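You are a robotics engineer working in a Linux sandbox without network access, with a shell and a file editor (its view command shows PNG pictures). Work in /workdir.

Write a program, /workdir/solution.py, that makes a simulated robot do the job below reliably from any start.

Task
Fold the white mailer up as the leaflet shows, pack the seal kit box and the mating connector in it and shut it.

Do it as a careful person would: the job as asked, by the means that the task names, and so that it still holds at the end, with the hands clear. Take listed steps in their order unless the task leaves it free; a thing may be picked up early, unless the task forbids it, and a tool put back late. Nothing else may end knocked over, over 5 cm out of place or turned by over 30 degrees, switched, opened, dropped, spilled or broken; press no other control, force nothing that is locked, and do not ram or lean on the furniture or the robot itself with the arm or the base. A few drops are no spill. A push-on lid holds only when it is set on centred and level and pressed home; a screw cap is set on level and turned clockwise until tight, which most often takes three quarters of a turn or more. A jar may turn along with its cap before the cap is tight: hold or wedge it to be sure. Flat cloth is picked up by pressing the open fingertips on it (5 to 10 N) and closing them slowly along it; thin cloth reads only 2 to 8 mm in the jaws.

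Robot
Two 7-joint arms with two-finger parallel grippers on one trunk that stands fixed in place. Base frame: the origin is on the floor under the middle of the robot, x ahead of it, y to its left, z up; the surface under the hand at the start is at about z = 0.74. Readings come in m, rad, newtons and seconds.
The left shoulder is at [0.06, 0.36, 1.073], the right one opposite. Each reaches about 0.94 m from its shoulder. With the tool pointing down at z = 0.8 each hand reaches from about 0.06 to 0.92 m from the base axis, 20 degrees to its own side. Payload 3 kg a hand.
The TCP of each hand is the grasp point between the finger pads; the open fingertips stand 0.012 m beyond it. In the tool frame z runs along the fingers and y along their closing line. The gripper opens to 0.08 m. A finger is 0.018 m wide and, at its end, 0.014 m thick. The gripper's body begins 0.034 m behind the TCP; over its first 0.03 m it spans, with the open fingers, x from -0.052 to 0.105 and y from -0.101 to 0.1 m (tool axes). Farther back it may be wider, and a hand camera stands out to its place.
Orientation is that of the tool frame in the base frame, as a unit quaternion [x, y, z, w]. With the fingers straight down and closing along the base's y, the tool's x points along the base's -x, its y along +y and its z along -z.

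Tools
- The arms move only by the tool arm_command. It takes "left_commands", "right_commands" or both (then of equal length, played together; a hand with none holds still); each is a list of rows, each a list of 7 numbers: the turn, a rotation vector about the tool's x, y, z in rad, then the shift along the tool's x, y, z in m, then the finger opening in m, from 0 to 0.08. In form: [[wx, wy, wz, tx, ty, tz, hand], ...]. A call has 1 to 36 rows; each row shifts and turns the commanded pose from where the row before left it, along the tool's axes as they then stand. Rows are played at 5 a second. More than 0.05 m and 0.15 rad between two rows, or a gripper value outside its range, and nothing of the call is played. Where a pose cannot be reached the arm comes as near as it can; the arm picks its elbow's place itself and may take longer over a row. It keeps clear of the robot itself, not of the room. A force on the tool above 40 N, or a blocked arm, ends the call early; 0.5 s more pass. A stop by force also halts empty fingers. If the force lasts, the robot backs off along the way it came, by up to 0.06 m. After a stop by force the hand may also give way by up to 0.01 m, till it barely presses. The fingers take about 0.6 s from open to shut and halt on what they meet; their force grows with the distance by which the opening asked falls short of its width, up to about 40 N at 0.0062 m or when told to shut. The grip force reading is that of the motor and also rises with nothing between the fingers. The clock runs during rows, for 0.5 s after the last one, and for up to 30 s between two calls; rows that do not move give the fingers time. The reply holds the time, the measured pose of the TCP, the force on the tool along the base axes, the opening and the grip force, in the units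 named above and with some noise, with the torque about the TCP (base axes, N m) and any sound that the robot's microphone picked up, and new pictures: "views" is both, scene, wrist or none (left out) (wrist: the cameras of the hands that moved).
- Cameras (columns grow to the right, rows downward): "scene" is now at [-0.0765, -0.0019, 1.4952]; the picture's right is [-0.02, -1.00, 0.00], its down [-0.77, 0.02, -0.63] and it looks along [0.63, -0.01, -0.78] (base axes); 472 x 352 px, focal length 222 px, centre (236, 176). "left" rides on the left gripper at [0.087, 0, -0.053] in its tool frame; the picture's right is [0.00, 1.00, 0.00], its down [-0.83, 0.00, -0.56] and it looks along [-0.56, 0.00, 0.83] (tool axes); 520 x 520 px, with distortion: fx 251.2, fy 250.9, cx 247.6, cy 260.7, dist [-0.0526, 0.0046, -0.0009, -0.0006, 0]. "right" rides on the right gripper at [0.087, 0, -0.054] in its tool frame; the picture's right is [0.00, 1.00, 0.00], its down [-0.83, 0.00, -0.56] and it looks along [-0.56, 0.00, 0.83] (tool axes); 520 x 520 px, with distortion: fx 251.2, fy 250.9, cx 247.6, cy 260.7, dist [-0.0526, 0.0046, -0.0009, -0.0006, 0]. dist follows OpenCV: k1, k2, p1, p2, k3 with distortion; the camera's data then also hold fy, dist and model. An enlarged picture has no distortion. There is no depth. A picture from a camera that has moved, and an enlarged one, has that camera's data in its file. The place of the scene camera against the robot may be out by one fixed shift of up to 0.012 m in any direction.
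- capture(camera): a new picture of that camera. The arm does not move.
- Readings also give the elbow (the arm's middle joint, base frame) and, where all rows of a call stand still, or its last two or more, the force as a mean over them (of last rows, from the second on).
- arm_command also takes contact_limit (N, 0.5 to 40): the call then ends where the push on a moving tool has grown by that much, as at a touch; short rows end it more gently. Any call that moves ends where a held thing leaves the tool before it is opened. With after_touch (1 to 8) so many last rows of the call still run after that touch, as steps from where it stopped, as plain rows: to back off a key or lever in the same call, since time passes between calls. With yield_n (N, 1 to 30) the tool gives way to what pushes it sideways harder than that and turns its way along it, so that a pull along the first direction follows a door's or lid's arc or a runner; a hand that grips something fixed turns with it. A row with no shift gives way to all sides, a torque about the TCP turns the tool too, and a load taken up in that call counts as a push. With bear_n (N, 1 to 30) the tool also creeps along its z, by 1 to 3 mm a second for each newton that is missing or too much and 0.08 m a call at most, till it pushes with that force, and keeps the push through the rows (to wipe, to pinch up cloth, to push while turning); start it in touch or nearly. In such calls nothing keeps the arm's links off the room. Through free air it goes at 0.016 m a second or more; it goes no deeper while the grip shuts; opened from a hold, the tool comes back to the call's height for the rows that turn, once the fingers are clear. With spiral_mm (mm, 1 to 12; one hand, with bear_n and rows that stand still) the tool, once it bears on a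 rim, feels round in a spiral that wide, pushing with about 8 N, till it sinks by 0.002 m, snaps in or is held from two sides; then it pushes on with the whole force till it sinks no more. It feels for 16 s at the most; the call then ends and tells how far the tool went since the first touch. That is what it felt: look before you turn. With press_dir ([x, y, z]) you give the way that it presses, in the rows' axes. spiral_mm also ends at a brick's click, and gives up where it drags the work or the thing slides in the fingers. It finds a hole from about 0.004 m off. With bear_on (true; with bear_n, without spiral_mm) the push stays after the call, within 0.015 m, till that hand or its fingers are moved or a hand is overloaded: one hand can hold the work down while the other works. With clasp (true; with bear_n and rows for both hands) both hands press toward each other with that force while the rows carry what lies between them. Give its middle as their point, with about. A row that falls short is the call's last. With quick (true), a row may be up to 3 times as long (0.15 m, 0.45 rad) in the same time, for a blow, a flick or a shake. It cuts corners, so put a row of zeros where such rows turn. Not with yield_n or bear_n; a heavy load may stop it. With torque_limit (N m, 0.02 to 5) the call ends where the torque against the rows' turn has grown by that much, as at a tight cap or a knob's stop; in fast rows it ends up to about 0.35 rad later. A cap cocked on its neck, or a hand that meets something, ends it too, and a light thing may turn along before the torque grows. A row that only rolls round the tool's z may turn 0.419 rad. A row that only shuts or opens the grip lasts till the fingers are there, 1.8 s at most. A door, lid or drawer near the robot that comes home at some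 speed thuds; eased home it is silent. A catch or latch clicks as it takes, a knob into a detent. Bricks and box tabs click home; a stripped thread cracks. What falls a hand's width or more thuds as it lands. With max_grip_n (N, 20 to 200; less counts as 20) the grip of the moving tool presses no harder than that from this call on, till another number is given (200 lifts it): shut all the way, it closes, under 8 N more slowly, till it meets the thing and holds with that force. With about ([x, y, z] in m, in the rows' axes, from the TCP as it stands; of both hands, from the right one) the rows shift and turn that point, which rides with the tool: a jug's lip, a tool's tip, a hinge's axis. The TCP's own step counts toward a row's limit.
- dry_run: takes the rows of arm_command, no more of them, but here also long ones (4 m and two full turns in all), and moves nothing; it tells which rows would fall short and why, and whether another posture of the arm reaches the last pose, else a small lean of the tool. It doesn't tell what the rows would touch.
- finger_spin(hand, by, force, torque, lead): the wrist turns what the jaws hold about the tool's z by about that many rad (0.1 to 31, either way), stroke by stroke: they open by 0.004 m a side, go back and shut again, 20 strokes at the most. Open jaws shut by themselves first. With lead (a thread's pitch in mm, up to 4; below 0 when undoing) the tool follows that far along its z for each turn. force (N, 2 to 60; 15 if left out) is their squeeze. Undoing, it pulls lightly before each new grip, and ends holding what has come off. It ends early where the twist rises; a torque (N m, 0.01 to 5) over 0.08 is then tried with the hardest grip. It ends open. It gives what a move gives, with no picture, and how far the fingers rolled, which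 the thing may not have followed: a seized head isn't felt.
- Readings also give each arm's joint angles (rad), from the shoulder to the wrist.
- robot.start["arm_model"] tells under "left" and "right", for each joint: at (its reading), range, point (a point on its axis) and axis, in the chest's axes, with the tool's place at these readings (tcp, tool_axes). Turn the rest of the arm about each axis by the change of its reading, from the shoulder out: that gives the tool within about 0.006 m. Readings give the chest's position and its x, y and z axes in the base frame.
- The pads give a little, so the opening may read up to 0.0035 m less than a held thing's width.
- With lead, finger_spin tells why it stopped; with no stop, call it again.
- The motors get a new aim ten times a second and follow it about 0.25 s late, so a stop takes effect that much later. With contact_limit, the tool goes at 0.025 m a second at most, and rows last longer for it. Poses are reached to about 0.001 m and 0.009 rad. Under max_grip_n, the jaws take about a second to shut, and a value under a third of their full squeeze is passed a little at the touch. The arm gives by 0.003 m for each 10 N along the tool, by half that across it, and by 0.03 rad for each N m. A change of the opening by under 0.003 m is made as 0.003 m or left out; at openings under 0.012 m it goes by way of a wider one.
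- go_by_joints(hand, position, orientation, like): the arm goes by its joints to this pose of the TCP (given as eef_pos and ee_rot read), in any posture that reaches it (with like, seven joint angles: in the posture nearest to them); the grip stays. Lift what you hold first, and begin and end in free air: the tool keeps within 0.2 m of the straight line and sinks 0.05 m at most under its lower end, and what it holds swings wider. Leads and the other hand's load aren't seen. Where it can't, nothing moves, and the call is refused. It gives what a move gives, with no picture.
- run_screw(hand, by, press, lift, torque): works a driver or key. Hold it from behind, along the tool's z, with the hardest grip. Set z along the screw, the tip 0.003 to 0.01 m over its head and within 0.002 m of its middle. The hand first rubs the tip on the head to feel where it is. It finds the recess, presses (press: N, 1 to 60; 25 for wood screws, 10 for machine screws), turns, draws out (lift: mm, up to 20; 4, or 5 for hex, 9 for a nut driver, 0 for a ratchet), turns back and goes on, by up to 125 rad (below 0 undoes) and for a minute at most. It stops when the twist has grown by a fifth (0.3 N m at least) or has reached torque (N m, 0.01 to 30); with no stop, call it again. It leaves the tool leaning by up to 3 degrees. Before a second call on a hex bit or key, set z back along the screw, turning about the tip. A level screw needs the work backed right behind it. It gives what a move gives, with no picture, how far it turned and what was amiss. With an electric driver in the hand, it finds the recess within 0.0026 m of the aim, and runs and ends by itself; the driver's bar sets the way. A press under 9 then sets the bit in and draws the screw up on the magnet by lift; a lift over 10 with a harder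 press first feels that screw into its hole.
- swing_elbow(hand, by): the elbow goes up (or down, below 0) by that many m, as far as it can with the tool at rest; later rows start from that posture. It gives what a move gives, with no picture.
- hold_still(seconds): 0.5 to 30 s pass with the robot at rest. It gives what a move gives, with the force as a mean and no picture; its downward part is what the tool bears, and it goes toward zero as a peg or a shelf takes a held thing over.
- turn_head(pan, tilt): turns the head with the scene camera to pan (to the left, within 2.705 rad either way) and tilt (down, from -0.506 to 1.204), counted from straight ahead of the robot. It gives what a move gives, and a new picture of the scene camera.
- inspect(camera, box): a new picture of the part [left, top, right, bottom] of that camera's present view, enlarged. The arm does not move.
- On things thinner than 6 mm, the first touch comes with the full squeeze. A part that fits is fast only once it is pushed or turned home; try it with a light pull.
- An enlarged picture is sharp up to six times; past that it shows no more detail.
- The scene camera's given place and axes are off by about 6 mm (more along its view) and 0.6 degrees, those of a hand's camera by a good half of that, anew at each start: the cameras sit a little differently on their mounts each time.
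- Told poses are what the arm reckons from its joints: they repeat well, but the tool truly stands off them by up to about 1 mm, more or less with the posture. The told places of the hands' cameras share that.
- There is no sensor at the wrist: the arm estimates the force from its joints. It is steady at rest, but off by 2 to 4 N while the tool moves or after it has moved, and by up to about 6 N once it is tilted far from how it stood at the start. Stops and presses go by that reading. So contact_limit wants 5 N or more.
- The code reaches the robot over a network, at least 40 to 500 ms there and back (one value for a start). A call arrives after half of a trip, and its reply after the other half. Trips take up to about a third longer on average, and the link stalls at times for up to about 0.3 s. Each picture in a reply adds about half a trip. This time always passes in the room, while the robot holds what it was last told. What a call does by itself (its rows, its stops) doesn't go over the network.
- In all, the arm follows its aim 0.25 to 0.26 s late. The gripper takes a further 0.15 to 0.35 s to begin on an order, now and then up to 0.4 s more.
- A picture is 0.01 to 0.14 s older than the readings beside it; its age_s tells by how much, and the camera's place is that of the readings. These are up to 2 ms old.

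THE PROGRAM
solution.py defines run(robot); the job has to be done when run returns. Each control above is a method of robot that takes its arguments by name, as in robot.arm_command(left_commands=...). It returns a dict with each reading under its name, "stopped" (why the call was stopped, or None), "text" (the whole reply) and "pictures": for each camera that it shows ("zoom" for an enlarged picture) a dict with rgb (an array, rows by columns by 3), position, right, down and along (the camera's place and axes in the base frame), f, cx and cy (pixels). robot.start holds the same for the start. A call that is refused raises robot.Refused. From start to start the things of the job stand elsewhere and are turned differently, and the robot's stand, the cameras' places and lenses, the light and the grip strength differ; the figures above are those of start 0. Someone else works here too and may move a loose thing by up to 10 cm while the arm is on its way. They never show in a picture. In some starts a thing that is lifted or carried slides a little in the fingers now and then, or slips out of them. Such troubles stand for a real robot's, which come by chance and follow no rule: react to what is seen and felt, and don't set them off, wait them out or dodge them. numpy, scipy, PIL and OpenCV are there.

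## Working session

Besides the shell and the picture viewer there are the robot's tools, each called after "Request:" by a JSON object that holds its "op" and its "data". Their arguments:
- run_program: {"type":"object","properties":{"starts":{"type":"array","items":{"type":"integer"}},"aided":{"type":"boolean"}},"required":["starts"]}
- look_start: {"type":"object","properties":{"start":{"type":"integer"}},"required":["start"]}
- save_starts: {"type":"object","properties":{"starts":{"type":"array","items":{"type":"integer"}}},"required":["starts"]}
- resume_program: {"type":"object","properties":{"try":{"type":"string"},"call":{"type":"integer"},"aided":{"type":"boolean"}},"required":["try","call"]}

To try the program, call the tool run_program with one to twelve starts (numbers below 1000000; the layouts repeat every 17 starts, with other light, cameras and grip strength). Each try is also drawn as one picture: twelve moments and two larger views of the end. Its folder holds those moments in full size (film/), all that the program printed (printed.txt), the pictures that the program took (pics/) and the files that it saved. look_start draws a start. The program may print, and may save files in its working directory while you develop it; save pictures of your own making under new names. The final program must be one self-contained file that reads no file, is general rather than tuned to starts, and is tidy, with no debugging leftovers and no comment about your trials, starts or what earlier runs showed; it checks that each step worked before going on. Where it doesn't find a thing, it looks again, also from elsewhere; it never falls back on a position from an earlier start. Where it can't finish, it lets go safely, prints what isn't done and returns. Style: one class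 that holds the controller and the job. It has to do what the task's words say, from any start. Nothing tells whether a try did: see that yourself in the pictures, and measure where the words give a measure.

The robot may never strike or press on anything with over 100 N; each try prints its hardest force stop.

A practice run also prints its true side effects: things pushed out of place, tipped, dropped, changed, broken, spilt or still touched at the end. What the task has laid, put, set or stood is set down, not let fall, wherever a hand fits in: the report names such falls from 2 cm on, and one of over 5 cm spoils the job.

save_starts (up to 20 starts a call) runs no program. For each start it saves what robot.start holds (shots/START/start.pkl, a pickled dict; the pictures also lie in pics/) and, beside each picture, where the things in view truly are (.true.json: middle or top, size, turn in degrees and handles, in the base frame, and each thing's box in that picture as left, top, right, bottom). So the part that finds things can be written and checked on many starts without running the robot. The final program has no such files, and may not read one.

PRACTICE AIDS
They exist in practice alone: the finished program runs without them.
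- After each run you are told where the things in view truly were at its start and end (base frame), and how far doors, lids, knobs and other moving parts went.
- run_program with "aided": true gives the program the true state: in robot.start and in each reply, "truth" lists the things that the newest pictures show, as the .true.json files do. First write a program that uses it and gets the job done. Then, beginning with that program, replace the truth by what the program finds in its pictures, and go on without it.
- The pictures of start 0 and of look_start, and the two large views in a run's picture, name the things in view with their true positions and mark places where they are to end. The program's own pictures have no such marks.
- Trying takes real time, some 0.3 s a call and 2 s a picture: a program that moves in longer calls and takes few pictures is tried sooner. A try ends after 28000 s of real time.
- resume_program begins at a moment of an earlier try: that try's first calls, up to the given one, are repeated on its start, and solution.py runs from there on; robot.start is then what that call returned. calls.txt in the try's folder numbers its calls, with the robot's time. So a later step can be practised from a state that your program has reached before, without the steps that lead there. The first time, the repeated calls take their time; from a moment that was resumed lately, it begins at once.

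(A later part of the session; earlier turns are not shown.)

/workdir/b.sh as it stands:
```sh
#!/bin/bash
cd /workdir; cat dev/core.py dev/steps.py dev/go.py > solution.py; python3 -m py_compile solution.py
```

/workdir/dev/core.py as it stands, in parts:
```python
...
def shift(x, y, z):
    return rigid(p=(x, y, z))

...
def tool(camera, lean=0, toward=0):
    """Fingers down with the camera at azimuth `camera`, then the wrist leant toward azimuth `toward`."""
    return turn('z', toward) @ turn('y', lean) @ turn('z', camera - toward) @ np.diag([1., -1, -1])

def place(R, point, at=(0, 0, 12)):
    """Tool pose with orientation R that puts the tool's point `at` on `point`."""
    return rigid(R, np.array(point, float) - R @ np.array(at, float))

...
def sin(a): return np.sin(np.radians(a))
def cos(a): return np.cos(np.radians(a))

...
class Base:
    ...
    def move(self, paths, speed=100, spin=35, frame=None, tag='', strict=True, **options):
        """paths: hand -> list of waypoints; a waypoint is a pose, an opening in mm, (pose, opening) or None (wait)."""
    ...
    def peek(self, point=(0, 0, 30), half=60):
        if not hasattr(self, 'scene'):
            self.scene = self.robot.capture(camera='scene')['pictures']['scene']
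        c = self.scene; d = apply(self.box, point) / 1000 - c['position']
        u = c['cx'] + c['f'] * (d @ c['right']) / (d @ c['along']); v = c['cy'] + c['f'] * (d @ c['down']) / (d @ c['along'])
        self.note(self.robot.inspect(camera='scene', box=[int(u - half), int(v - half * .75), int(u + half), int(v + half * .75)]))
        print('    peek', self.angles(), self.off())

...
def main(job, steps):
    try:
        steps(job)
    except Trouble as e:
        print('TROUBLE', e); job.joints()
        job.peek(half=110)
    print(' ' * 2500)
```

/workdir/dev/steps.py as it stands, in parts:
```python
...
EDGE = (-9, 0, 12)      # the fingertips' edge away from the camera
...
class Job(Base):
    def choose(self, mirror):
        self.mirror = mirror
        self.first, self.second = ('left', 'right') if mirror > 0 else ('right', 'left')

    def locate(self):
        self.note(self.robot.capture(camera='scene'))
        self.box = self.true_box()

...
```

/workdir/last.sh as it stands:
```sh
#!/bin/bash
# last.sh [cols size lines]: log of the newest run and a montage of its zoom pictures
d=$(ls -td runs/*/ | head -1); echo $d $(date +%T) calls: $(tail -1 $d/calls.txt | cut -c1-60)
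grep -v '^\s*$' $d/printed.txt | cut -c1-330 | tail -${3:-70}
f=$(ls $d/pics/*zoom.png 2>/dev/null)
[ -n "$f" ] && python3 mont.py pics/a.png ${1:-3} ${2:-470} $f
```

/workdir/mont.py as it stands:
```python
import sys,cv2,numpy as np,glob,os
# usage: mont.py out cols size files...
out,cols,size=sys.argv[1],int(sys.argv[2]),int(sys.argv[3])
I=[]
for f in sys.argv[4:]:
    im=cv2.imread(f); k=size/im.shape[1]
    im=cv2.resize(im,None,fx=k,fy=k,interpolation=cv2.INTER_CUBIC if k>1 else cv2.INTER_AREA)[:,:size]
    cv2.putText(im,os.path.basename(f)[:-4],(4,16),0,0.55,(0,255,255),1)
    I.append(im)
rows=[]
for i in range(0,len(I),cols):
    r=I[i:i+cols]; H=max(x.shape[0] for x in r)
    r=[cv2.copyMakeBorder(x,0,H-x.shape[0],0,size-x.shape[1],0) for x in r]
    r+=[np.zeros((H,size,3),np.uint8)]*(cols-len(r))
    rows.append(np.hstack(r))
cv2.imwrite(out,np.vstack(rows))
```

```bash
cd /workdir && ./last.sh
```

```text
runs/020_start12/ 15:36:42 calls: 56 91.8 s arm_command
TRIAL -5 60 3 3 4
[26] engage l: e=[-0.8 -3.2  0.6] F=[-4 -9  4] g=80.0 |  off(0,1,-0)
[27] lift2 l: e=[-0.8 -3.2 -0.6] F=[-4 -7  1] g=80.0 | fw=0.5 off(0,1,-0)
[28] lift4 l: e=[-0.6 -3.  -0.6] F=[-3 -9  1] g=80.0 | fw=2.5 off(0,1,-0)
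[30] lift7 l: e=[-0.9 -3.  -0.6] F=[-4 -5 -1] g=80.0 | fw=5.2 off(0,1,-0)
[32] lift11 l: e=[-0.6 -3.  -0.5] F=[-3 -7 -1] g=80.0 | fw=8.9 off(0,1,-0)
[34] lift16 l: e=[-0.8 -3.4 -1.5] F=[-2 -6 -1] g=80.0 | fw=12.5 off(0,1,-0)
   free 
   reset 
TRIAL -5 62 3 3 4
[44] engage l: e=[-0.4 -2.1  0.5] F=[-1 -5  3] g=80.0 |  off(-0,-0,-0)
[45] lift2 l: e=[-0.4 -2.2 -0.7] F=[-1 -5  1] g=80.0 | fw=0.8 off(-0,-0,-0)
[46] lift4 l: e=[-0.5 -2.1 -0.7] F=[ 0 -4  1] g=80.0 | fw=2.4 off(-0,-0,-0)
[48] lift7 l: e=[-0.5 -2.  -0.9] F=[-1 -3 -1] g=80.0 | fw=5.3 off(-0,0,-0)
[50] lift11 l: e=[-0.8 -2.1 -1.5] F=[-1 -3  0] g=80.0 | fw=8.4 off(-0,1,-0)
[52] lift16 l: e=[-0.2  0.  -0.7] F=[-2  0  0] g=79.8 |  off(-0,1,-1)
   free 
   reset 
TRIAL -5 60 3 3 9
[62] engage l: e=[-0.4 -3.7  0.2] F=[-1 -9  5] g=80.0 |  off(0,1,0)
[63] lift2 l: e=[-0.7 -2.3 -1.4] F=[-3 -8  2] g=80.0 |  off(0,2,-0)
[64] lift4 l: e=[-0.5 -2.6 -1.4] F=[-2 -6  0] g=80.0 | fw=2.0 off(0,2,-0)
[65] lift7 l: e=[-0.7 -2.7 -1. ] F=[-1 -3  0] g=80.0 | fw=5.0 off(0,2,-0)
[67] lift11 l: e=[-0.7 -2.7 -1.7] F=[-1 -7 -1] g=80.0 | fw=7.9 off(0,2,-0)
[68] lift16 l: e=[ 0.4 -0.3 -0.8] F=[1 0 3] g=79.8 |  off(0,3,-0)
   free 
   reset 
TRIAL -5 58 3 3 4
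[78] engage l: e=[-0.7 -2.7  0.6] F=[-2 -8  5] g=80.0 |  off(0,3,-1)
[79] lift2 l: e=[-0.8 -2.4 -0.9] F=[-1 -7  3] g=80.0 |  off(0,3,-1)
[81] lift4 l: e=[-0.7 -2.  -0.1] F=[-3 -6  1] g=80.0 | fw=2.9 off(0,3,-1)
[82] lift7 l: e=[-0.7 -2.4 -1.1] F=[-1 -8  1] g=80.0 | fw=4.7 off(0,4,-1)
[84] lift11 l: e=[-0.8 -2.5 -0.9] F=[-2 -6  0] g=80.0 | fw=8.4 off(0,4,-1)
[86] lift16 l: e=[-0.  -0.4  0.6] F=[0 1 1] g=79.8 |  off(1,5,-1)
   free 
   reset 
```

```bash
cd /workdir && cat > dev/go.py <<'E'
def steps(j):
    j.choose(1); j.locate()
    A, B = j.first, j.second
    x = 0
    hold = tool(-90, 47, 90); pad = (0, 40, 12)
    def lifter(angle, radius, lean, rise=0.3):
        return place(tool(0, lean, -90), (x, -54 - radius * cos(angle), rise + radius * sin(angle)), pad)
    j.move({A: [(shift(0, 0, 60) @ lifter(0, 72, 3), 80)], B: [(place(hold, (x + 50, 25, 60), EDGE), 80)]}, 200, 40)
    j.move({A: [shift(0, 0, 8) @ lifter(0, 70, 3)], B: [place(hold, (x + 50, 25, 8), EDGE)]})
    j.move({A: [lifter(0, 70, 3, 1.3), None], B: [place(hold, (x + 50, 25, -5), EDGE), None]}, 25,tag='hold')
    for r in (64,62,60,58,56):
        j.move({A: [lifter(0, r, 3, 1.3), None]}, 20, tag=f'notch {r}')
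    j.move({A: [lifter(0, 70, 3, 5)], B: [place(hold, (x + 50, 25, 8), EDGE)]}, 40)
    j.locate(); x=-30
    j.move({A: [lifter(0, 70, 3, 5)], B: [place(hold, (x + 45, 25, 8), EDGE)]}, 60)
    j.move({A: [lifter(0, 70, 3, 0.5), None], B: [place(hold, (x + 45, 25, -8), EDGE), None]}, 25,tag='hold')
    j.move({A: [lifter(0, 58.5, 3, 0.5), None]}, 20, tag='engage')
    for a in (5,10,15,20,25,30,35):
        j.move({A: [lifter(a, 58.5-a*0.12, 3)], B:[None]}, 15, tag=f'lift{a}')
        if j.T['front wall']['now']<0.3: break
    j.move({A: [lifter(a, q, 3) for a, q in ((30,56),(25,58),(20,60),(15,70))]}, 20, tag='free')
def run(robot): main(Job(robot), steps)
E
./b.sh
```

```text
(no output)
```

Request:
{"op": "resume_program", "data": {"try": "018_start12", "call": 6, "aided": true}}

```text
start 12: the program ran to its end; ended at 36 s after 16 calls; force stops 1, the hardest at 40 N; side effects: spares box is still touched; picture: runs/021_start12/film.png
truly, at the start (base frame, m): white mailer middle [0.43, -0.058, 0.741], turned -157.0 degrees; seal kit box middle [0.468, 0.414, 0.749], turned -141.0 degrees; white mailer inside top [0.432, -0.062, 0.743], turned -157.0 degrees; mating connector middle [0.389, -0.343, 0.75], turned 89.0 degrees; white mailer left lid wing middle [0.591, -0.176, 0.741], turned to 0.0 degrees (shut 90.0, open 0.0); white mailer tuck flap middle [0.53, -0.29, 0.741], turned to -0.0 degrees (shut 90.0, open 0.0); white mailer lid middle [0.498, -0.216, 0.741], turned to -0.0 degrees (shut 90.0, open 0.0); white mailer left front ear middle [0.497, 0.063, 0.741], turned to -0.0 degrees (shut 90.0, open 0.0); white mailer left back ear middle [0.564, -0.094, 0.741], turned to 0.0 degrees (shut 90.0, open 0.0); white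 mailer left inner wall middle [0.607, 0.018, 0.741], turned to 0.0 degrees (shut 90.0, open 0.0); white mailer back wall middle [0.465, -0.138, 0.741], turned to -0.0 degrees (shut 90.0, open 0.0); white mailer left wall top middle [0.575, 0.004, 0.741], turned to 0.0 degrees (shut 90.0, open 0.0); white mailer right lid wing middle [0.406, -0.256, 0.741], turned to 0.0 degrees (shut 90.0, open 0.0); white mailer left outer wall middle [0.542, -0.011, 0.741], turned to -0.0 degrees (shut 90.0, open 0.0); white mailer front wall middle [0.396, 0.021, 0.741], turned to 0.0 degrees (shut 90.0, open 0.0); white mailer right back ear middle [0.364, -0.18, 0.741], turned to 0.0 degrees (shut 90.0, open 0.0)
truly, at the end (base frame, m): white mailer middle [0.449, 0.081, 0.741], turned -178.0 degrees; seal kit box middle [0.468, 0.414, 0.749], turned -141.0 degrees; white mailer inside top [0.45, 0.077, 0.743], turned -178.0 degrees; mating connector middle [0.389, -0.343, 0.75], turned 89.0 degrees; white mailer front wall middle [0.447, 0.167, 0.742], turned to 0.3 degrees (shut 90.0, open 0.0); white mailer back wall middle [0.452, -0.006, 0.742], turned to 0.0 degrees (shut 90.0, open 0.0); white mailer left front ear middle [0.555, 0.169, 0.742], turned to 0.0 degrees (shut 90.0, open 0.0); white mailer right outer wall middle [0.329, 0.077, 0.742], turned to 0.0 degrees (shut 90.0, open 0.0); white mailer right back ear middle [0.344, -0.008, 0.742], turned to 0.1 degrees (shut 90.0, open 0.0); white mailer left outer wall middle [0.57, 0.085, 0.742], turned to 0.1 degrees (shut 90.0, open 0.0); white mailer left back ear middle [0.561, -0.001, 0.742], turned to 0.0 degrees (shut 90.0, open 0.0); white mailer right front ear middle [0.338, 0.162, 0.742], turned to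 0.0 degrees (shut 90.0, open 0.0); white mailer right wall top middle [0.293, 0.075, 0.742], turned to 0.0 degrees (shut 90.0, open 0.0); white mailer lid middle [0.455, -0.091, 0.742], turned to -0.0 degrees (shut 90.0, open 0.0); white mailer left wall top middle [0.606, 0.086, 0.742], turned to -0.0 degrees (shut 90.0, open 0.0); white mailer right lid wing middle [0.354, -0.094, 0.742], turned to 0.0 degrees (shut 90.0, open 0.0)
truly, parts that move: white mailer left lid wing turns from 90 (shut) to 0 (open) degrees: 0 at the start, 0 to 0 on the way, 0 at the end; white mailer tuck flap turns from 90 (shut) to 0 (open) degrees: -0 at the start, -0 to -0 on the way, 0 at the end; white mailer lid turns from 90 (shut) to 0 (open) degrees: -0 at the start, -0 to -0 on the way, -0 at the end; white mailer left front ear turns from 90 (shut) to 0 (open) degrees: -0 at the start, -0 to -0 on the way, 0 at the end; white mailer left back ear turns from 90 (shut) to 0 (open) degrees: 0 at the start, 0 to 0 on the way, 0 at the end; white mailer left inner wall turns from 90 (shut) to 0 (open) degrees: 0 at the start, 0 to 0 on the way, 0 at the end; white mailer back wall turns from 90 (shut) to 0 (open) degrees: -0 at the start, -0 to -0 on the way, 0 at the end; white mailer left wall top turns from 90 (shut) to 0 (open) degrees: 0 at the start, 0 to 0 on the way, -0 at the end
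```

```bash
cd /workdir && ./last.sh
```

```text
runs/021_start12/ 15:39:32 calls: 22 36.2 s inspect
[24] hold l: e=[ 0.3 -0.1  0.3] F=[-2  1  2] g=79.8 r: e=[-1.4 -0.5  7.5] F=[ 0 -2 24] g=79.9 |  off(0,-0,-0)
[25] notch 64 l: e=[ 0.2 -0.   0.6] F=[0 0 1] g=79.8 |  off(0,-0,-0)
[27] notch 62 l: e=[ 0.4 -0.   0.8] F=[-1  1  1] g=79.8 |  off(0,-0,-0)
[28] notch 60 l: e=[-0.3  0.7 -0.1] F=[1 1 3] g=79.8 |  off(0,-0,-0)
[29] notch 58 l: e=[-0.1 -0.6  0.2] F=[ 0 -2  1] g=80.0 |  off(0,-0,-0)
[30] notch 56 l: e=[-0.2 -2.1  0. ] F=[ 0 -7  1] g=80.0 |  off(0,-0,-0)
[34] hold l: e=[-0.5 -0.   0.5] F=[0 1 2] g=79.8 r: e=[-1.9 -1.2 10.7] F=[ 0 -1 27] g=79.8 | fw=0.5 off(0,0,0)
[36] engage l: e=[-0.5 -5.2  0.2] F=[1 2 2] g=79.8 |  off(0,2,-1) stopped in row 4 (right hand): the force on the tool passed its limit at 40 N (the readings are from after the stop); the commanded pose is now the measured one
TROUBLE stopped in row 4 (right hand): the force on the tool passed its limit at 40 N (the readings are from after the stop); the commanded pose is now the measured one
    q [0.46 0.46 0.   2.48 0.21 0.18 0.3 ] [0.44 0.65 0.31 2.14 1.85 0.49 0.41]
    peek  off(0,2,-1)
```

```bash
cd /workdir && cat > dev/go.py <<'E'
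def steps(j):
    j.choose(1); j.locate()
    A, B = j.first, j.second
    x = 0
    hold = tool(-90, 47, 90); pad = (0, 40, 12)
    def lifter(angle, radius, lean, rise=0.3):
        return place(tool(0, lean, -90), (x, -54 - radius * cos(angle), rise + radius * sin(angle)), pad)
    j.move({A: [(shift(0, 0, 60) @ lifter(0, 72, 3), 80)], B: [(place(hold, (x + 48, 25, 60), EDGE), 80)]}, 200, 40)
    j.move({A: [shift(0, 0, 8) @ lifter(0, 70, 3)], B: [place(hold, (x + 48, 25, 8), EDGE)]})
    j.move({A: [lifter(0, 70, 3, 0.7), None], B: [place(hold, (x + 48, 25, -4), EDGE), None]}, 25,tag='hold')
    j.move({A: [lifter(0, 55, 3, 0.7), None]}, 20, tag='engage')
    for a in (5,10,15,20,25,30,35,40):
        j.move({A: [lifter(a, 55-a*0.05, 3)], B:[None]}, 15, tag=f'lift{a}')
        if j.T['front wall']['now']<0.3: break
    j.peek((0,-60,20),35)
    j.move({A: [lifter(a, q, 3) for a, q in ((30,55),(25,57),(20,60),(15,70))]}, 20, tag='free')
def run(robot): main(Job(robot), steps)
E
./b.sh
```

```text
(no output)
```

Request:
{"op": "resume_program", "data": {"try": "018_start12", "call": 6, "aided": true}}

```text
start 12: the program ran to its end; ended at 34 s after 12 calls; force stops 0; side effects: spares box is still touched; spares box right side is still touched; picture: runs/022_start12/film.png
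truly, at the start (base frame, m): white mailer middle [0.43, -0.058, 0.741], turned -157.0 degrees; seal kit box middle [0.468, 0.414, 0.749], turned -141.0 degrees; white mailer inside top [0.432, -0.062, 0.743], turned -157.0 degrees; mating connector middle [0.389, -0.343, 0.75], turned 89.0 degrees; white mailer left lid wing middle [0.591, -0.176, 0.741], turned to 0.0 degrees (shut 90.0, open 0.0); white mailer tuck flap middle [0.53, -0.29, 0.741], turned to -0.0 degrees (shut 90.0, open 0.0); white mailer lid middle [0.498, -0.216, 0.741], turned to -0.0 degrees (shut 90.0, open 0.0); white mailer left front ear middle [0.497, 0.063, 0.741], turned to -0.0 degrees (shut 90.0, open 0.0); white mailer left back ear middle [0.564, -0.094, 0.741], turned to 0.0 degrees (shut 90.0, open 0.0); white mailer left inner wall middle [0.607, 0.018, 0.741], turned to 0.0 degrees (shut 90.0, open 0.0); white mailer back wall middle [0.465, -0.138, 0.741], turned to -0.0 degrees (shut 90.0, open 0.0); white mailer left wall top middle [0.575, 0.004, 0.741], turned to 0.0 degrees (shut 90.0, open 0.0); white mailer right lid wing middle [0.406, -0.256, 0.741], turned to 0.0 degrees (shut 90.0, open 0.0); white mailer left outer wall middle [0.542, -0.011, 0.741], turned to -0.0 degrees (shut 90.0, open 0.0); white mailer front wall middle [0.396, 0.021, 0.741], turned to 0.0 degrees (shut 90.0, open 0.0); white mailer right back ear middle [0.364, -0.18, 0.741], turned to 0.0 degrees (shut 90.0, open 0.0)
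truly, at the end (base frame, m): white mailer middle [0.449, 0.08, 0.741], turned -178.0 degrees; seal kit box middle [0.468, 0.414, 0.749], turned -141.0 degrees; white mailer inside top [0.449, 0.076, 0.743], turned -178.0 degrees; mating connector middle [0.389, -0.343, 0.75], turned 89.0 degrees; white mailer front wall middle [0.446, 0.166, 0.742], turned to -0.0 degrees (shut 90.0, open 0.0); white mailer back wall middle [0.452, -0.006, 0.741], turned to 0.0 degrees (shut 90.0, open 0.0); white mailer right outer wall middle [0.328, 0.076, 0.741], turned to -0.0 degrees (shut 90.0, open 0.0); white mailer right back ear middle [0.343, -0.009, 0.742], turned to 0.1 degrees (shut 90.0, open 0.0); white mailer right front ear middle [0.337, 0.161, 0.742], turned to 0.0 degrees (shut 90.0, open 0.0); white mailer left front ear middle [0.555, 0.169, 0.742], turned to 0.0 degrees (shut 90.0, open 0.0); white mailer right wall top middle [0.292, 0.075, 0.741], turned to 0.0 degrees (shut 90.0, open 0.0); white mailer right inner wall middle [0.257, 0.073, 0.742], turned to -0.0 degrees (shut 90.0, open 0.0); white mailer left outer wall middle [0.57, 0.085, 0.742], turned to 0.0 degrees (shut 90.0, open 0.0); white mailer lid middle [0.455, -0.091, 0.741], turned to 0.0 degrees (shut 90.0, open 0.0); white mailer right lid wing middle [0.354, -0.095, 0.742], turned to 0.0 degrees (shut 90.0, open 0.0); white mailer left back ear middle [0.561, -0.001, 0.742], turned to 0.0 degrees (shut 90.0, open 0.0)
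truly, parts that move: white mailer left lid wing turns from 90 (shut) to 0 (open) degrees: 0 at the start, 0 to 0 on the way, 0 at the end; white mailer tuck flap turns from 90 (shut) to 0 (open) degrees: -0 at the start, -0 to -0 on the way, 0 at the end; white mailer lid turns from 90 (shut) to 0 (open) degrees: -0 at the start, -0 to -0 on the way, 0 at the end; white mailer left front ear turns from 90 (shut) to 0 (open) degrees: -0 at the start, -0 to -0 on the way, 0 at the end; white mailer left back ear turns from 90 (shut) to 0 (open) degrees: 0 at the start, 0 to 0 on the way, 0 at the end; white mailer left inner wall turns from 90 (shut) to 0 (open) degrees: 0 at the start, 0 to 0 on the way, 0 at the end; white mailer back wall turns from 90 (shut) to 0 (open) degrees: -0 at the start, -0 to -0 on the way, 0 at the end; white mailer left wall top turns from 90 (shut) to 0 (open) degrees: 0 at the start, 0 to 0 on the way, -0 at the end
```

```bash
cd /workdir && ./last.sh
```

```text
runs/022_start12/ 15:41:17 calls: 18 33.5 s arm_command
[24] hold l: e=[-0.4  0.2  0.8] F=[0 1 2] g=79.8 r: e=[-1.3 -0.6  6.9] F=[-1  0 18] g=79.8 |  off(0,-0,-0)
[26] engage l: e=[-0.9 -3.   0.4] F=[-3 -8  2] g=80.0 |  off(-0,-0,-0)
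[27] lift5 l: e=[-0.7 -3.2 -0.1] F=[-4 -7  1] g=80.0 r: e=[-1.3 -0.6  6.8] F=[-1  0 21] g=79.8 | fw=3.6 off(0,0,-0)
[28] lift10 l: e=[-0.7 -2.9 -0.3] F=[-2 -6  0] g=80.0 r: e=[-1.3 -0.6  6.8] F=[-1  0 21] g=79.8 | fw=7.9 off(0,1,-0)
[29] lift15 l: e=[-0.3 -2.1 -0.8] F=[-3 -4 -1] g=80.0 r: e=[-1.6 -0.5  6.8] F=[-1 -1 20] g=79.8 | fw=11.4 off(1,2,-0)
[30] lift20 l: e=[0.4 0.1 0.6] F=[ 0  1 -1] g=79.8 r: e=[-1.6 -0.5  6.8] F=[-1 -1 20] g=79.8 |  off(1,3,-1)
    peek  off(1,3,-1)
[34] free l: e=[ 0.1 -0.7  1.1] F=[-1  1  1] g=79.8 |  off(1,3,-1)
```

```bash
cd /workdir && ls && cat b.sh last.sh && cat dev/core.py
```

```text
__pycache__
b.sh
dev
geo.py
last.sh
mont.py
pics
runs
shots
solution.py
start0
t.py
vis.py
#!/bin/bash
cd /workdir; cat dev/core.py dev/steps.py dev/go.py > solution.py; python3 -m py_compile solution.py
#!/bin/bash
# last.sh [cols size lines]: log of the newest run and a montage of its zoom pictures
d=$(ls -td runs/*/ | head -1); echo $d $(date +%T) calls: $(tail -1 $d/calls.txt | cut -c1-60)
grep -v '^\s*$' $d/printed.txt | cut -c1-330 | tail -${3:-70}
f=$(ls $d/pics/*zoom.png 2>/dev/null)
[ -n "$f" ] && python3 mont.py pics/a.png ${1:-3} ${2:-470} $f
import numpy as np, cv2
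from scipy.spatial.transform import Rotation
np.set_printoptions(precision=2, suppress=True, linewidth=200)
TABLE = 740.0
CARD = 3.0

def turn(axis, degrees):
    return Rotation.from_euler(axis, degrees, degrees=True).as_matrix()

def rigid(R=np.eye(3), p=(0, 0, 0)):
    T = np.eye(4); T[:3, :3] = R; T[:3, 3] = p
    return T

def shift(x, y, z):
    return rigid(p=(x, y, z))

def about(axis, degrees, point):
    R = turn(axis, degrees)
    return rigid(R, np.array(point) - R @ point)

def apply(T, P):
    return np.asarray(P, float) @ T[:3, :3].T + T[:3, 3]

def tool(camera, lean=0, toward=0):
    """Fingers down with the camera at azimuth `camera`, then the wrist leant toward azimuth `toward`."""
    return turn('z', toward) @ turn('y', lean) @ turn('z', camera - toward) @ np.diag([1., -1, -1])

def place(R, point, at=(0, 0, 12)):
    """Tool pose with orientation R that puts the tool's point `at` on `point`."""
    return rigid(R, np.array(point, float) - R @ np.array(at, float))

def yaw_of(T):
    return np.degrees(np.arctan2(T[1, 1], T[0, 1])) - 90

def wrap(a):
    return (a + 180) % 360 - 180

def sin(a): return np.sin(np.radians(a))
def cos(a): return np.cos(np.radians(a))

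class Trouble(Exception):
    pass

class Base:
    def __init__(self, robot):
        self.robot = robot
        self.last = robot.start
        self.aim, self.gap = {}, {}
        for h in ('left', 'right'):
            self.aim[h] = self.pose(h)
            self.gap[h] = float(np.clip(1000 * self.last[h + '_opening'], 0, 80))
        self.box = np.eye(4)
        self.T = {}
        self.note(robot.start)

    def pose(self, h):
        return rigid(Rotation.from_quat(self.last[h + '_ee_rot']).as_matrix(), 1000 * np.array(self.last[h + '_eef_pos']))

    def note(self, r):
        if 'left_eef_pos' in r: self.last = r
        for t in r.get('truth') or []: self.T[t['name'].replace('white mailer ', '')] = t
        self.seen = [t['name'].replace('white mailer ', '') for t in r.get('truth') or []]
        return r

    def world(self, T, frame=None):
        """Pose given in the mailer's frame -> base frame; a mirrored frame mirrors the hand too."""
        W = (self.box if frame is None else frame) @ T
        return W @ np.diag([1., -1, 1, 1]) if np.linalg.det(W) < 0 else W

    def local(self, W):
        T = np.linalg.inv(self.box) @ W
        return T @ np.diag([1., -1, 1, 1]) if np.linalg.det(T) < 0 else T

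    def move(self, paths, speed=100, spin=35, frame=None, tag='', strict=True, **options):
        """paths: hand -> list of waypoints; a waypoint is a pose, an opening in mm, (pose, opening) or None (wait)."""
        rows = {h: [] for h in paths}
        for i in range(max(map(len, paths.values()))):
            legs, count = {}, 1
            for h, path in paths.items():
                way = path[i] if i < len(path) else None
                goal, gap = way if isinstance(way, tuple) else (way, None) if isinstance(way, np.ndarray) else (None, way)
                start = self.aim[h]
                goal = start if goal is None else self.world(goal, frame)
                rotation = Rotation.from_matrix(start[:3, :3].T @ goal[:3, :3]).as_rotvec()
                travel = goal[:3, 3] - start[:3, 3]
                count = max(count, int(np.ceil(max(np.linalg.norm(travel) / speed, np.degrees(np.linalg.norm(rotation)) / spin) * 5 - 1e-6)))
                legs[h] = start[:3, :3], rotation, travel
                self.aim[h] = goal
                if gap is not None: self.gap[h] = gap
            for h, (R, rotation, travel) in legs.items():
                for j in range(count):
                    axes = R @ Rotation.from_rotvec(rotation * j / count).as_matrix()
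                    rows[h].append([*map(float, rotation / count), *map(float, axes.T @ travel / count / 1000), self.gap[h] / 1000])
        total = len(next(iter(rows.values())))
        views = options.pop('views', None)
        for first in range(0, total, 36):
            if views and first + 36 >= total: options['views'] = views
            r = self.note(self.robot.arm_command(**{h + '_commands': rows[h][first:first + 36] for h in rows}, **options))
            short = 'out of reach' in r['text']
            if r['stopped'] or short: break
        self.report(tag, paths, r)
        if r['stopped'] or short:
            for h in (('left', 'right') if r['stopped'] else paths): self.aim[h] = self.pose(h)
            if strict: raise Trouble(r['stopped'] or 'out of reach')
        return r

    def wait(self, s):
        return self.note(self.robot.hold_still(seconds=s))

    # ---- development only
    def angles(self):
        return ' '.join(''.join(w[0] for w in k.split()) + ('' if len(k.split()) > 1 else k[1:]) + '=%.1f' % self.T[k]['now'] for k in sorted(self.seen) if 'now' in self.T[k] and abs(self.T[k]['now']) > 0.3)

    def report(self, tag, hands, r):
        known = ('time_s', 'left_', 'right_', 'chest', 'head', 'left joints', 'right joints', 'stops so far')
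        extra = [l for l in r['text'].split('\n') if not l.startswith(known) or 'out of reach' in l]
        if not tag and not extra: return
        out = f"[{r['time_s']:.0f}] {tag}"
        M = self.box[:3, :3]
        for h in hands:
            P = self.pose(h)
            out += f" {h[0]}: e={np.round(M.T @ (P[:3, 3] - self.aim[h][:3, 3]), 1)} F={np.round(M.T @ r[h + '_ft_force']).astype(int)} g={r[h + '_opening'] * 1000:.1f}"
        print(out, '|', self.angles(), self.off(), *extra)

    PIV = {'back wall': (0, 54), 'front wall': (0, -54), 'left outer wall': (-88.2, 0), 'right outer wall': (88.2, 0)}
    def true_box(self):
        m = self.T['white mailer']
        A, Q = [(0, 0)], [m['centre'][:2]]
        for k in self.seen:
            if k in self.PIV: A.append(self.PIV[k]); Q.append(self.T[k]['pivot'][:2])
        A = np.array(A, float); Q = np.array(Q) * 1000; a = A - A.mean(0); q = Q - Q.mean(0)
        th = np.degrees(np.arctan2((a[:, 0] * q[:, 1] - a[:, 1] * q[:, 0]).sum(), (a * q).sum())) if len(A) > 2 else m['yaw']
        R = turn('z', th)
        return rigid(R, [*(Q.mean(0) - R[:2, :2] @ A.mean(0)), TABLE]) @ np.diag([self.mirror, 1, 1, 1])

    def off(self):
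        if 'white mailer' not in self.seen: return ''
        D = np.linalg.inv(self.box) @ self.true_box(); m = self.T['white mailer']
        return f"off({D[0, 3]:.0f},{D[1, 3]:.0f},{yaw_of(D):.0f})" + (f" z={m['centre'][2] * 1000 - 741.5:.0f} tilt={m['tilt']}" if m['tilt'] else '')

    def peek(self, point=(0, 0, 30), half=60):
        if not hasattr(self, 'scene'):
            self.scene = self.robot.capture(camera='scene')['pictures']['scene']
        c = self.scene; d = apply(self.box, point) / 1000 - c['position']
        u = c['cx'] + c['f'] * (d @ c['right']) / (d @ c['along']); v = c['cy'] + c['f'] * (d @ c['down']) / (d @ c['along'])
        self.note(self.robot.inspect(camera='scene', box=[int(u - half), int(v - half * .75), int(u + half), int(v + half * .75)]))
        print('    peek', self.angles(), self.off())

    def joints(self):
        print('    q', np.array(self.last['left_joint angles']), np.array(self.last['right_joint angles']))

def main(job, steps):
    try:
        steps(job)
    except Trouble as e:
        print('TROUBLE', e); job.joints()
        job.peek(half=110)
    print(' ' * 2500)
```

```bash
cd /workdir && cat dev/steps.py && echo ------- && cat dev/go.py
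```

```text
WORLD = np.eye(4)
EDGE = (-9, 0, 12)      # the fingertips' edge away from the camera
NEAR = (9, 0, 12)       # the fingertips' edge on the camera's side

class Job(Base):
    def choose(self, mirror):
        self.mirror = mirror
        self.first, self.second = ('left', 'right') if mirror > 0 else ('right', 'left')

    def locate(self):
        self.note(self.robot.capture(camera='scene'))
        self.box = self.true_box()

    def drag_to(self, goal):
        centre = (0, 50, 0)
        for _ in range(8):
            self.locate()
            here, there = apply(self.box, centre), apply(goal, centre)
            angle = wrap(yaw_of(goal) - yaw_of(self.box))
            print('drag', there - here, angle)
            if abs(angle) < 4 and np.linalg.norm(there - here) < 12: return
            angle = np.clip(angle * 1.1, -70, 70)
            paths = {}
            for h, side in (('left', 90), ('right', -90)):
                R = tool(side, 16, side)
                def at(t, z):
                    a = side + angle * (t - 0.5)
                    return place(R, here + (there - here) * t * 1.1 + [105 * cos(a), 105 * sin(a), z], NEAR)
                paths[h] = [at(0, 40), at(0, 8), at(0, -0.5), None] + [at(t, -0.5) for t in np.linspace(0, 1, 7)[1:]] + [at(1, 40)]
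            self.move({h: [(p[0], 0), p[1]] for h, p in paths.items()}, 200, 40, frame=WORLD)
            self.move({h: p[2:-1] for h, p in paths.items()}, 20, frame=WORLD, tag='drag')
            self.move({h: p[-1:] for h, p in paths.items()}, frame=WORLD)

    def front_wall(self):
        A, B = self.first, self.second
        x = -30
        hold = tool(-90, 47, 90)
        pad = (0, 40, 12)
        def lifter(angle, radius, lean, rise=0.3):
            return place(tool(0, lean, -90), (x, -54 - radius * cos(angle), rise + radius * sin(angle)), pad)
        self.move({A: [(shift(0, 0, 60) @ lifter(0, 72, 3), 80)], B: [(place(hold, (x + 50, 25, 60), EDGE), 80)]}, 200, 40)
        self.move({A: [shift(0, 0, 8) @ lifter(0, 70, 3)], B: [place(hold, (x + 50, 25, 8), EDGE)]})
        self.move({A: [lifter(0, 70, 3), None], B: [place(hold, (x + 50, 25, -2), EDGE), None]}, 25, tag='hold')
        self.move({A: [lifter(0, 60.5, 3), None]}, 20, tag='engage')
        self.move({A: [lifter(a, 60.5, 3 - a / 2) for a in (6, 12, 18, 24)]}, 25, tag='lift')
        self.move({A: [lifter(a, r, 3 - a / 2) for a, r in ((18, 61), (12, 62), (10, 72))]}, 25, tag='ease')
        self.move({A: [lifter(0, 72, 15, 4.5), lifter(0, 62, 15, 4.5)]}, 25, tag='under')
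        self.move({A: [lifter(a, r, lean, 1.5) for a, r, lean in ((10, 60, 20), (20, 58, 30), (30, 55, 38), (42, 52, 40), (55, 50, 35))]}, 30, tag='raise')
        self.peek()
        def grip(angle, gap=0):
            return about('x', -angle, (0, -54, 1.5)) @ place(tool(0, 90, -90), (x, -54 - 50, 1.5 + (gap - 3) / 2 * (gap > 0)))
        self.move({A: [(grip(55, 80), 80)]}, 30)
        for g in (60, 40, 20, 8):
            self.move({A: [(grip(55, g), g)]}, 60)
        self.move({B: [place(hold, (x + 50, 25, 10), EDGE), place(hold, (x + 50, 160, 160), EDGE)]}, 150)
        self.move({A: [grip(55), 0, None, None]}, 30, tag='grip')
        for top in (130, 132):
            self.move({A: [grip(a) for a in np.arange(70, top + 1, 10)] + [grip(top)]}, 60, tag='over'); self.joints()
            self.wait(10); print(self.angles(), self.off())
            self.move({A: [grip(a) for a in (120, 110, 100, 90, 80)]}, 60, tag='back')
        self.move({A: [30, None, shift(0, -10, 50) @ grip(80)]}, tag='free')
        self.peek()
-------
def steps(j):
    j.choose(1); j.locate()
    A, B = j.first, j.second
    x = 0
    hold = tool(-90, 47, 90); pad = (0, 40, 12)
    def lifter(angle, radius, lean, rise=0.3):
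        return place(tool(0, lean, -90), (x, -54 - radius * cos(angle), rise + radius * sin(angle)), pad)
    j.move({A: [(shift(0, 0, 60) @ lifter(0, 72, 3), 80)], B: [(place(hold, (x + 48, 25, 60), EDGE), 80)]}, 200, 40)
    j.move({A: [shift(0, 0, 8) @ lifter(0, 70, 3)], B: [place(hold, (x + 48, 25, 8), EDGE)]})
    j.move({A: [lifter(0, 70, 3, 0.7), None], B: [place(hold, (x + 48, 25, -4), EDGE), None]}, 25,tag='hold')
    j.move({A: [lifter(0, 55, 3, 0.7), None]}, 20, tag='engage')
    for a in (5,10,15,20,25,30,35,40):
        j.move({A: [lifter(a, 55-a*0.05, 3)], B:[None]}, 15, tag=f'lift{a}')
        if j.T['front wall']['now']<0.3: break
    j.peek((0,-60,20),35)
    j.move({A: [lifter(a, q, 3) for a, q in ((30,55),(25,57),(20,60),(15,70))]}, 20, tag='free')
def run(robot): main(Job(robot), steps)
```

View /workdir/start0/pics/000_scene.png

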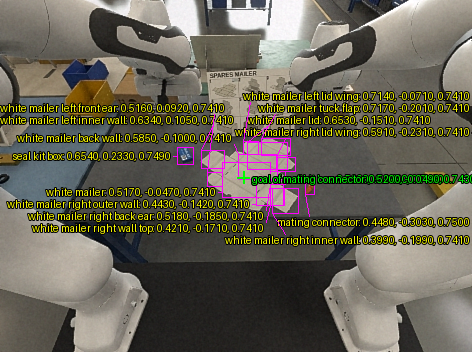

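```bash
cd /workdir && ls pics runs && cat geo.py && cat vis.py && cat shots/0/pics/000_scene.true.json | head -150
```

```text
pics:
a.png
b.png

runs:
002_start0
003_start15
004_start15
005_start15
006_start15
007_start15
008_start15
009_start15
010_start12
011_start12
012_start12
013_start12
014_start12
015_start12
016_start15
017_start15
018_start12
019_start12
020_start12
021_start12
022_start12
import json,numpy as np,collections
acc=collections.defaultdict(lambda:collections.defaultdict(list))
for s in range(17):
    T={}
    for c in ['scene','left','right']:
        for t in json.load(open(f'shots/{s}/pics/000_{c}.true.json'))['things']:
            T[t['name']]=t
    m=T['white mailer']; a=np.radians(m['yaw']); c=np.array(m['centre'])
    R=np.array([[np.cos(a),-np.sin(a),0],[np.sin(a),np.cos(a),0],[0,0,1]])
    for k,t in T.items():
        if 'mailer' not in k: continue
        for f in ['centre','pivot','top']:
            if f in t: acc[k][f].append(R.T@(np.array(t[f])-c))
        if 'handles' in t: acc[k]['h'].append(R.T@(np.array(t['handles'][0])-c))
        if 'axis' in t: acc[k]['axis'].append(R.T@np.array(t['axis'])/1000)
for k in sorted(acc):
    print(k,len(list(acc[k].values())[0]),{f:(np.round(np.mean(v,0)*1000,1).tolist(),round(float(np.std(v,0).max()*1000),1)) for f,v in acc[k].items()})
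import json,cv2,numpy as np
def load(p):
    c=json.load(open(p+'.json')); c['rgb']=cv2.imread(p+'.png')[:,:,::-1].copy()
    for k in('position','right','down','along'): c[k]=np.array(c[k],float)
    return c
def proj(c,P):
    d=np.asarray(P,float)-c['position']
    z=d@c['along']; x=d@c['right']/z; y=d@c['down']/z
    if c.get('dist') is not None:
        k1,k2,p1,p2,k3=c['dist']; r2=x*x+y*y; g=1+k1*r2+k2*r2**2+k3*r2**3
        x,y=x*g+2*p1*x*y+p2*(r2+2*x*x),y*g+p1*(r2+2*y*y)+2*p2*x*y
    return np.stack([c['cx']+c['f']*x,c['cy']+c.get('fy',c['f'])*y],-1)
def rect(c,O,U,V,ur,vr,s):
    u=np.arange(ur[0],ur[1],1/s); v=np.arange(vr[1],vr[0],-1/s)
    P=np.array(O)+u[None,:,None]*np.array(U)/1000+v[:,None,None]*np.array(V)/1000
    q=proj(c,P).astype(np.float32)-0.5
    return cv2.remap(c['rgb'],q[...,0],q[...,1],cv2.INTER_CUBIC)
def grid(im,ur,vr,s,step):
    im=im.copy(); o=im.copy()
    for u in range(int(np.ceil(ur[0]/step))*step,int(ur[1]),step):
        x=int((u-ur[0])*s); cv2.line(o,(x,0),(x,im.shape[0]),(255,0,0),1); cv2.putText(im,str(u),(x+2,12),0,0.4,(255,255,0),1)
    for v in range(int(np.ceil(vr[0]/step))*step,int(vr[1]),step):
        y=int((vr[1]-v)*s); cv2.line(o,(0,y),(im.shape[1],y),(255,0,0),1); cv2.putText(im,str(v),(2,y-2),0,0.4,(255,255,0),1)
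    return cv2.addWeighted(im,0.7,o,0.3,0)
{"time_s": 0.0, "things": [{"name": "white mailer", "centre": [0.517, -0.047, 0.741], "size": [0.176, 0.108, 0.003], "yaw": -128.0, "tilt": 0, "foot_top_z": [0.74, 0.743], "box": [222, 162, 270, 197]}, {"name": "seal kit box", "centre": [0.654, 0.233, 0.749], "size": [0.084, 0.048, 0.019], "yaw": -156.0, "tilt": 0, "foot_top_z": [0.74, 0.759], "box": [177, 147, 193, 164]}, {"name": "white mailer inside", "top": [0.52, -0.049, 0.743], "size": [0.132, 0.081], "yaw": -128.0}, {"name": "mating connector", "centre": [0.448, -0.303, 0.75], "size": [0.02, 0.051, 0.021], "yaw": 51.0, "tilt": 0, "foot_top_z": [0.74, 0.761], "box": [305, 183, 314, 194]}, {"name": "white mailer right lid wing", "centre": [0.591, -0.231, 0.741], "handles": [[0.584, -0.257, 0.741]], "moves": "turns", "axis": [-0.79, 0.61, 0.0], "pivot": [0.604, -0.211, 0.741], "now": 0.0, "shut_open": [90.0, 0.0], "box": [276, 157, 295, 171]}, {"name": "white mailer right back ear", "centre": [0.518, -0.185, 0.741], "handles": [[0.504, -0.197, 0.741]], "moves": "turns", "axis": [-0.79, 0.61, 0.0], "pivot": [0.534, -0.167, 0.741], "now": 0.0, "shut_open": [90.0, 0.0], "box": [270, 171, 285, 184]}, {"name": "white mailer lid", "centre": [0.653, -0.151, 0.741], "moves": "turns", "axis": [-0.61, -0.79, 0.0], "pivot": [0.611, -0.119, 0.741], "now": -0.0, "shut_open": [90.0, 0.0], "box": [247, 142, 287, 169]}, {"name": "white mailer tuck flap", "centre": [0.717, -0.201, 0.741], "handles": [[0.733, -0.214, 0.741]], "moves": "turns", "axis": [-0.61, -0.79, 0.0], "pivot": [0.694, -0.183, 0.741], "now": -0.0, "shut_open": [90.0, 0.0], "box": [261, 138, 290, 155]}, {"name": "white mailer back wall", "centre": [0.585, -0.1, 0.741], "moves": "turns", "axis": [-0.61, -0.79, 0.0], "pivot":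 [0.56, -0.08, 0.741], "now": -0.0, "shut_open": [90.0, 0.0], "box": [238, 154, 277, 179]}, {"name": "white mailer right outer wall", "centre": [0.443, -0.142, 0.741], "moves": "turns", "axis": [-0.79, 0.61, 0.0], "pivot": [0.463, -0.116, 0.741], "now": -0.0, "shut_open": [90.0, 0.0], "box": [256, 180, 283, 205]}, {"name": "white mailer right wall top", "centre": [0.421, -0.171, 0.741], "moves": "turns", "axis": [-0.79, 0.61, 0.0], "pivot": [0.423, -0.168, 0.741], "now": 0.0, "shut_open": [90.0, 0.0], "box": [270, 188, 284, 205]}, {"name": "white mailer right inner wall", "centre": [0.399, -0.199, 0.741], "handles": [[0.385, -0.218, 0.741]], "moves": "turns", "axis": [-0.79, 0.61, 0.0], "pivot": [0.419, -0.173, 0.741], "now": 0.0, "shut_open": [90.0, 0.0], "box": [272, 188, 298, 213]}, {"name": "white mailer left inner wall", "centre": [0.634, 0.105, 0.741], "handles": [[0.649, 0.125, 0.741]], "moves": "turns", "axis": [0.79, -0.61, 0.0], "pivot": [0.615, 0.08, 0.741], "now": 0.0, "shut_open": [90.0, 0.0], "box": [201, 150, 224, 168]}, {"name": "white mailer left wall top", "centre": [0.613, 0.078, 0.741], "moves": "turns", "axis": [0.79, -0.61, 0.0], "pivot": [0.61, 0.075, 0.741], "now": 0.0, "shut_open": [90.0, 0.0]}, {"name": "white mailer left front ear", "centre": [0.516, 0.092, 0.741], "handles": [[0.53, 0.104, 0.741]], "moves": "turns", "axis": [0.79, -0.61, 0.0], "pivot": [0.5, 0.074, 0.741], "now": -0.0, "shut_open": [90.0, 0.0], "box": [207, 172, 222, 186]}, {"name": "white mailer left lid wing", "centre": [0.714, -0.071, 0.741], "handles": [[0.737, -0.059, 0.741]], "moves": "turns", "axis": [0.79, -0.61, 0.0], "pivot": [0.698, -0.089, 0.741], "now": 0.0, "shut_open": [90.0, 0.0], "box": [243, 141, 258, 154]}]}
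```

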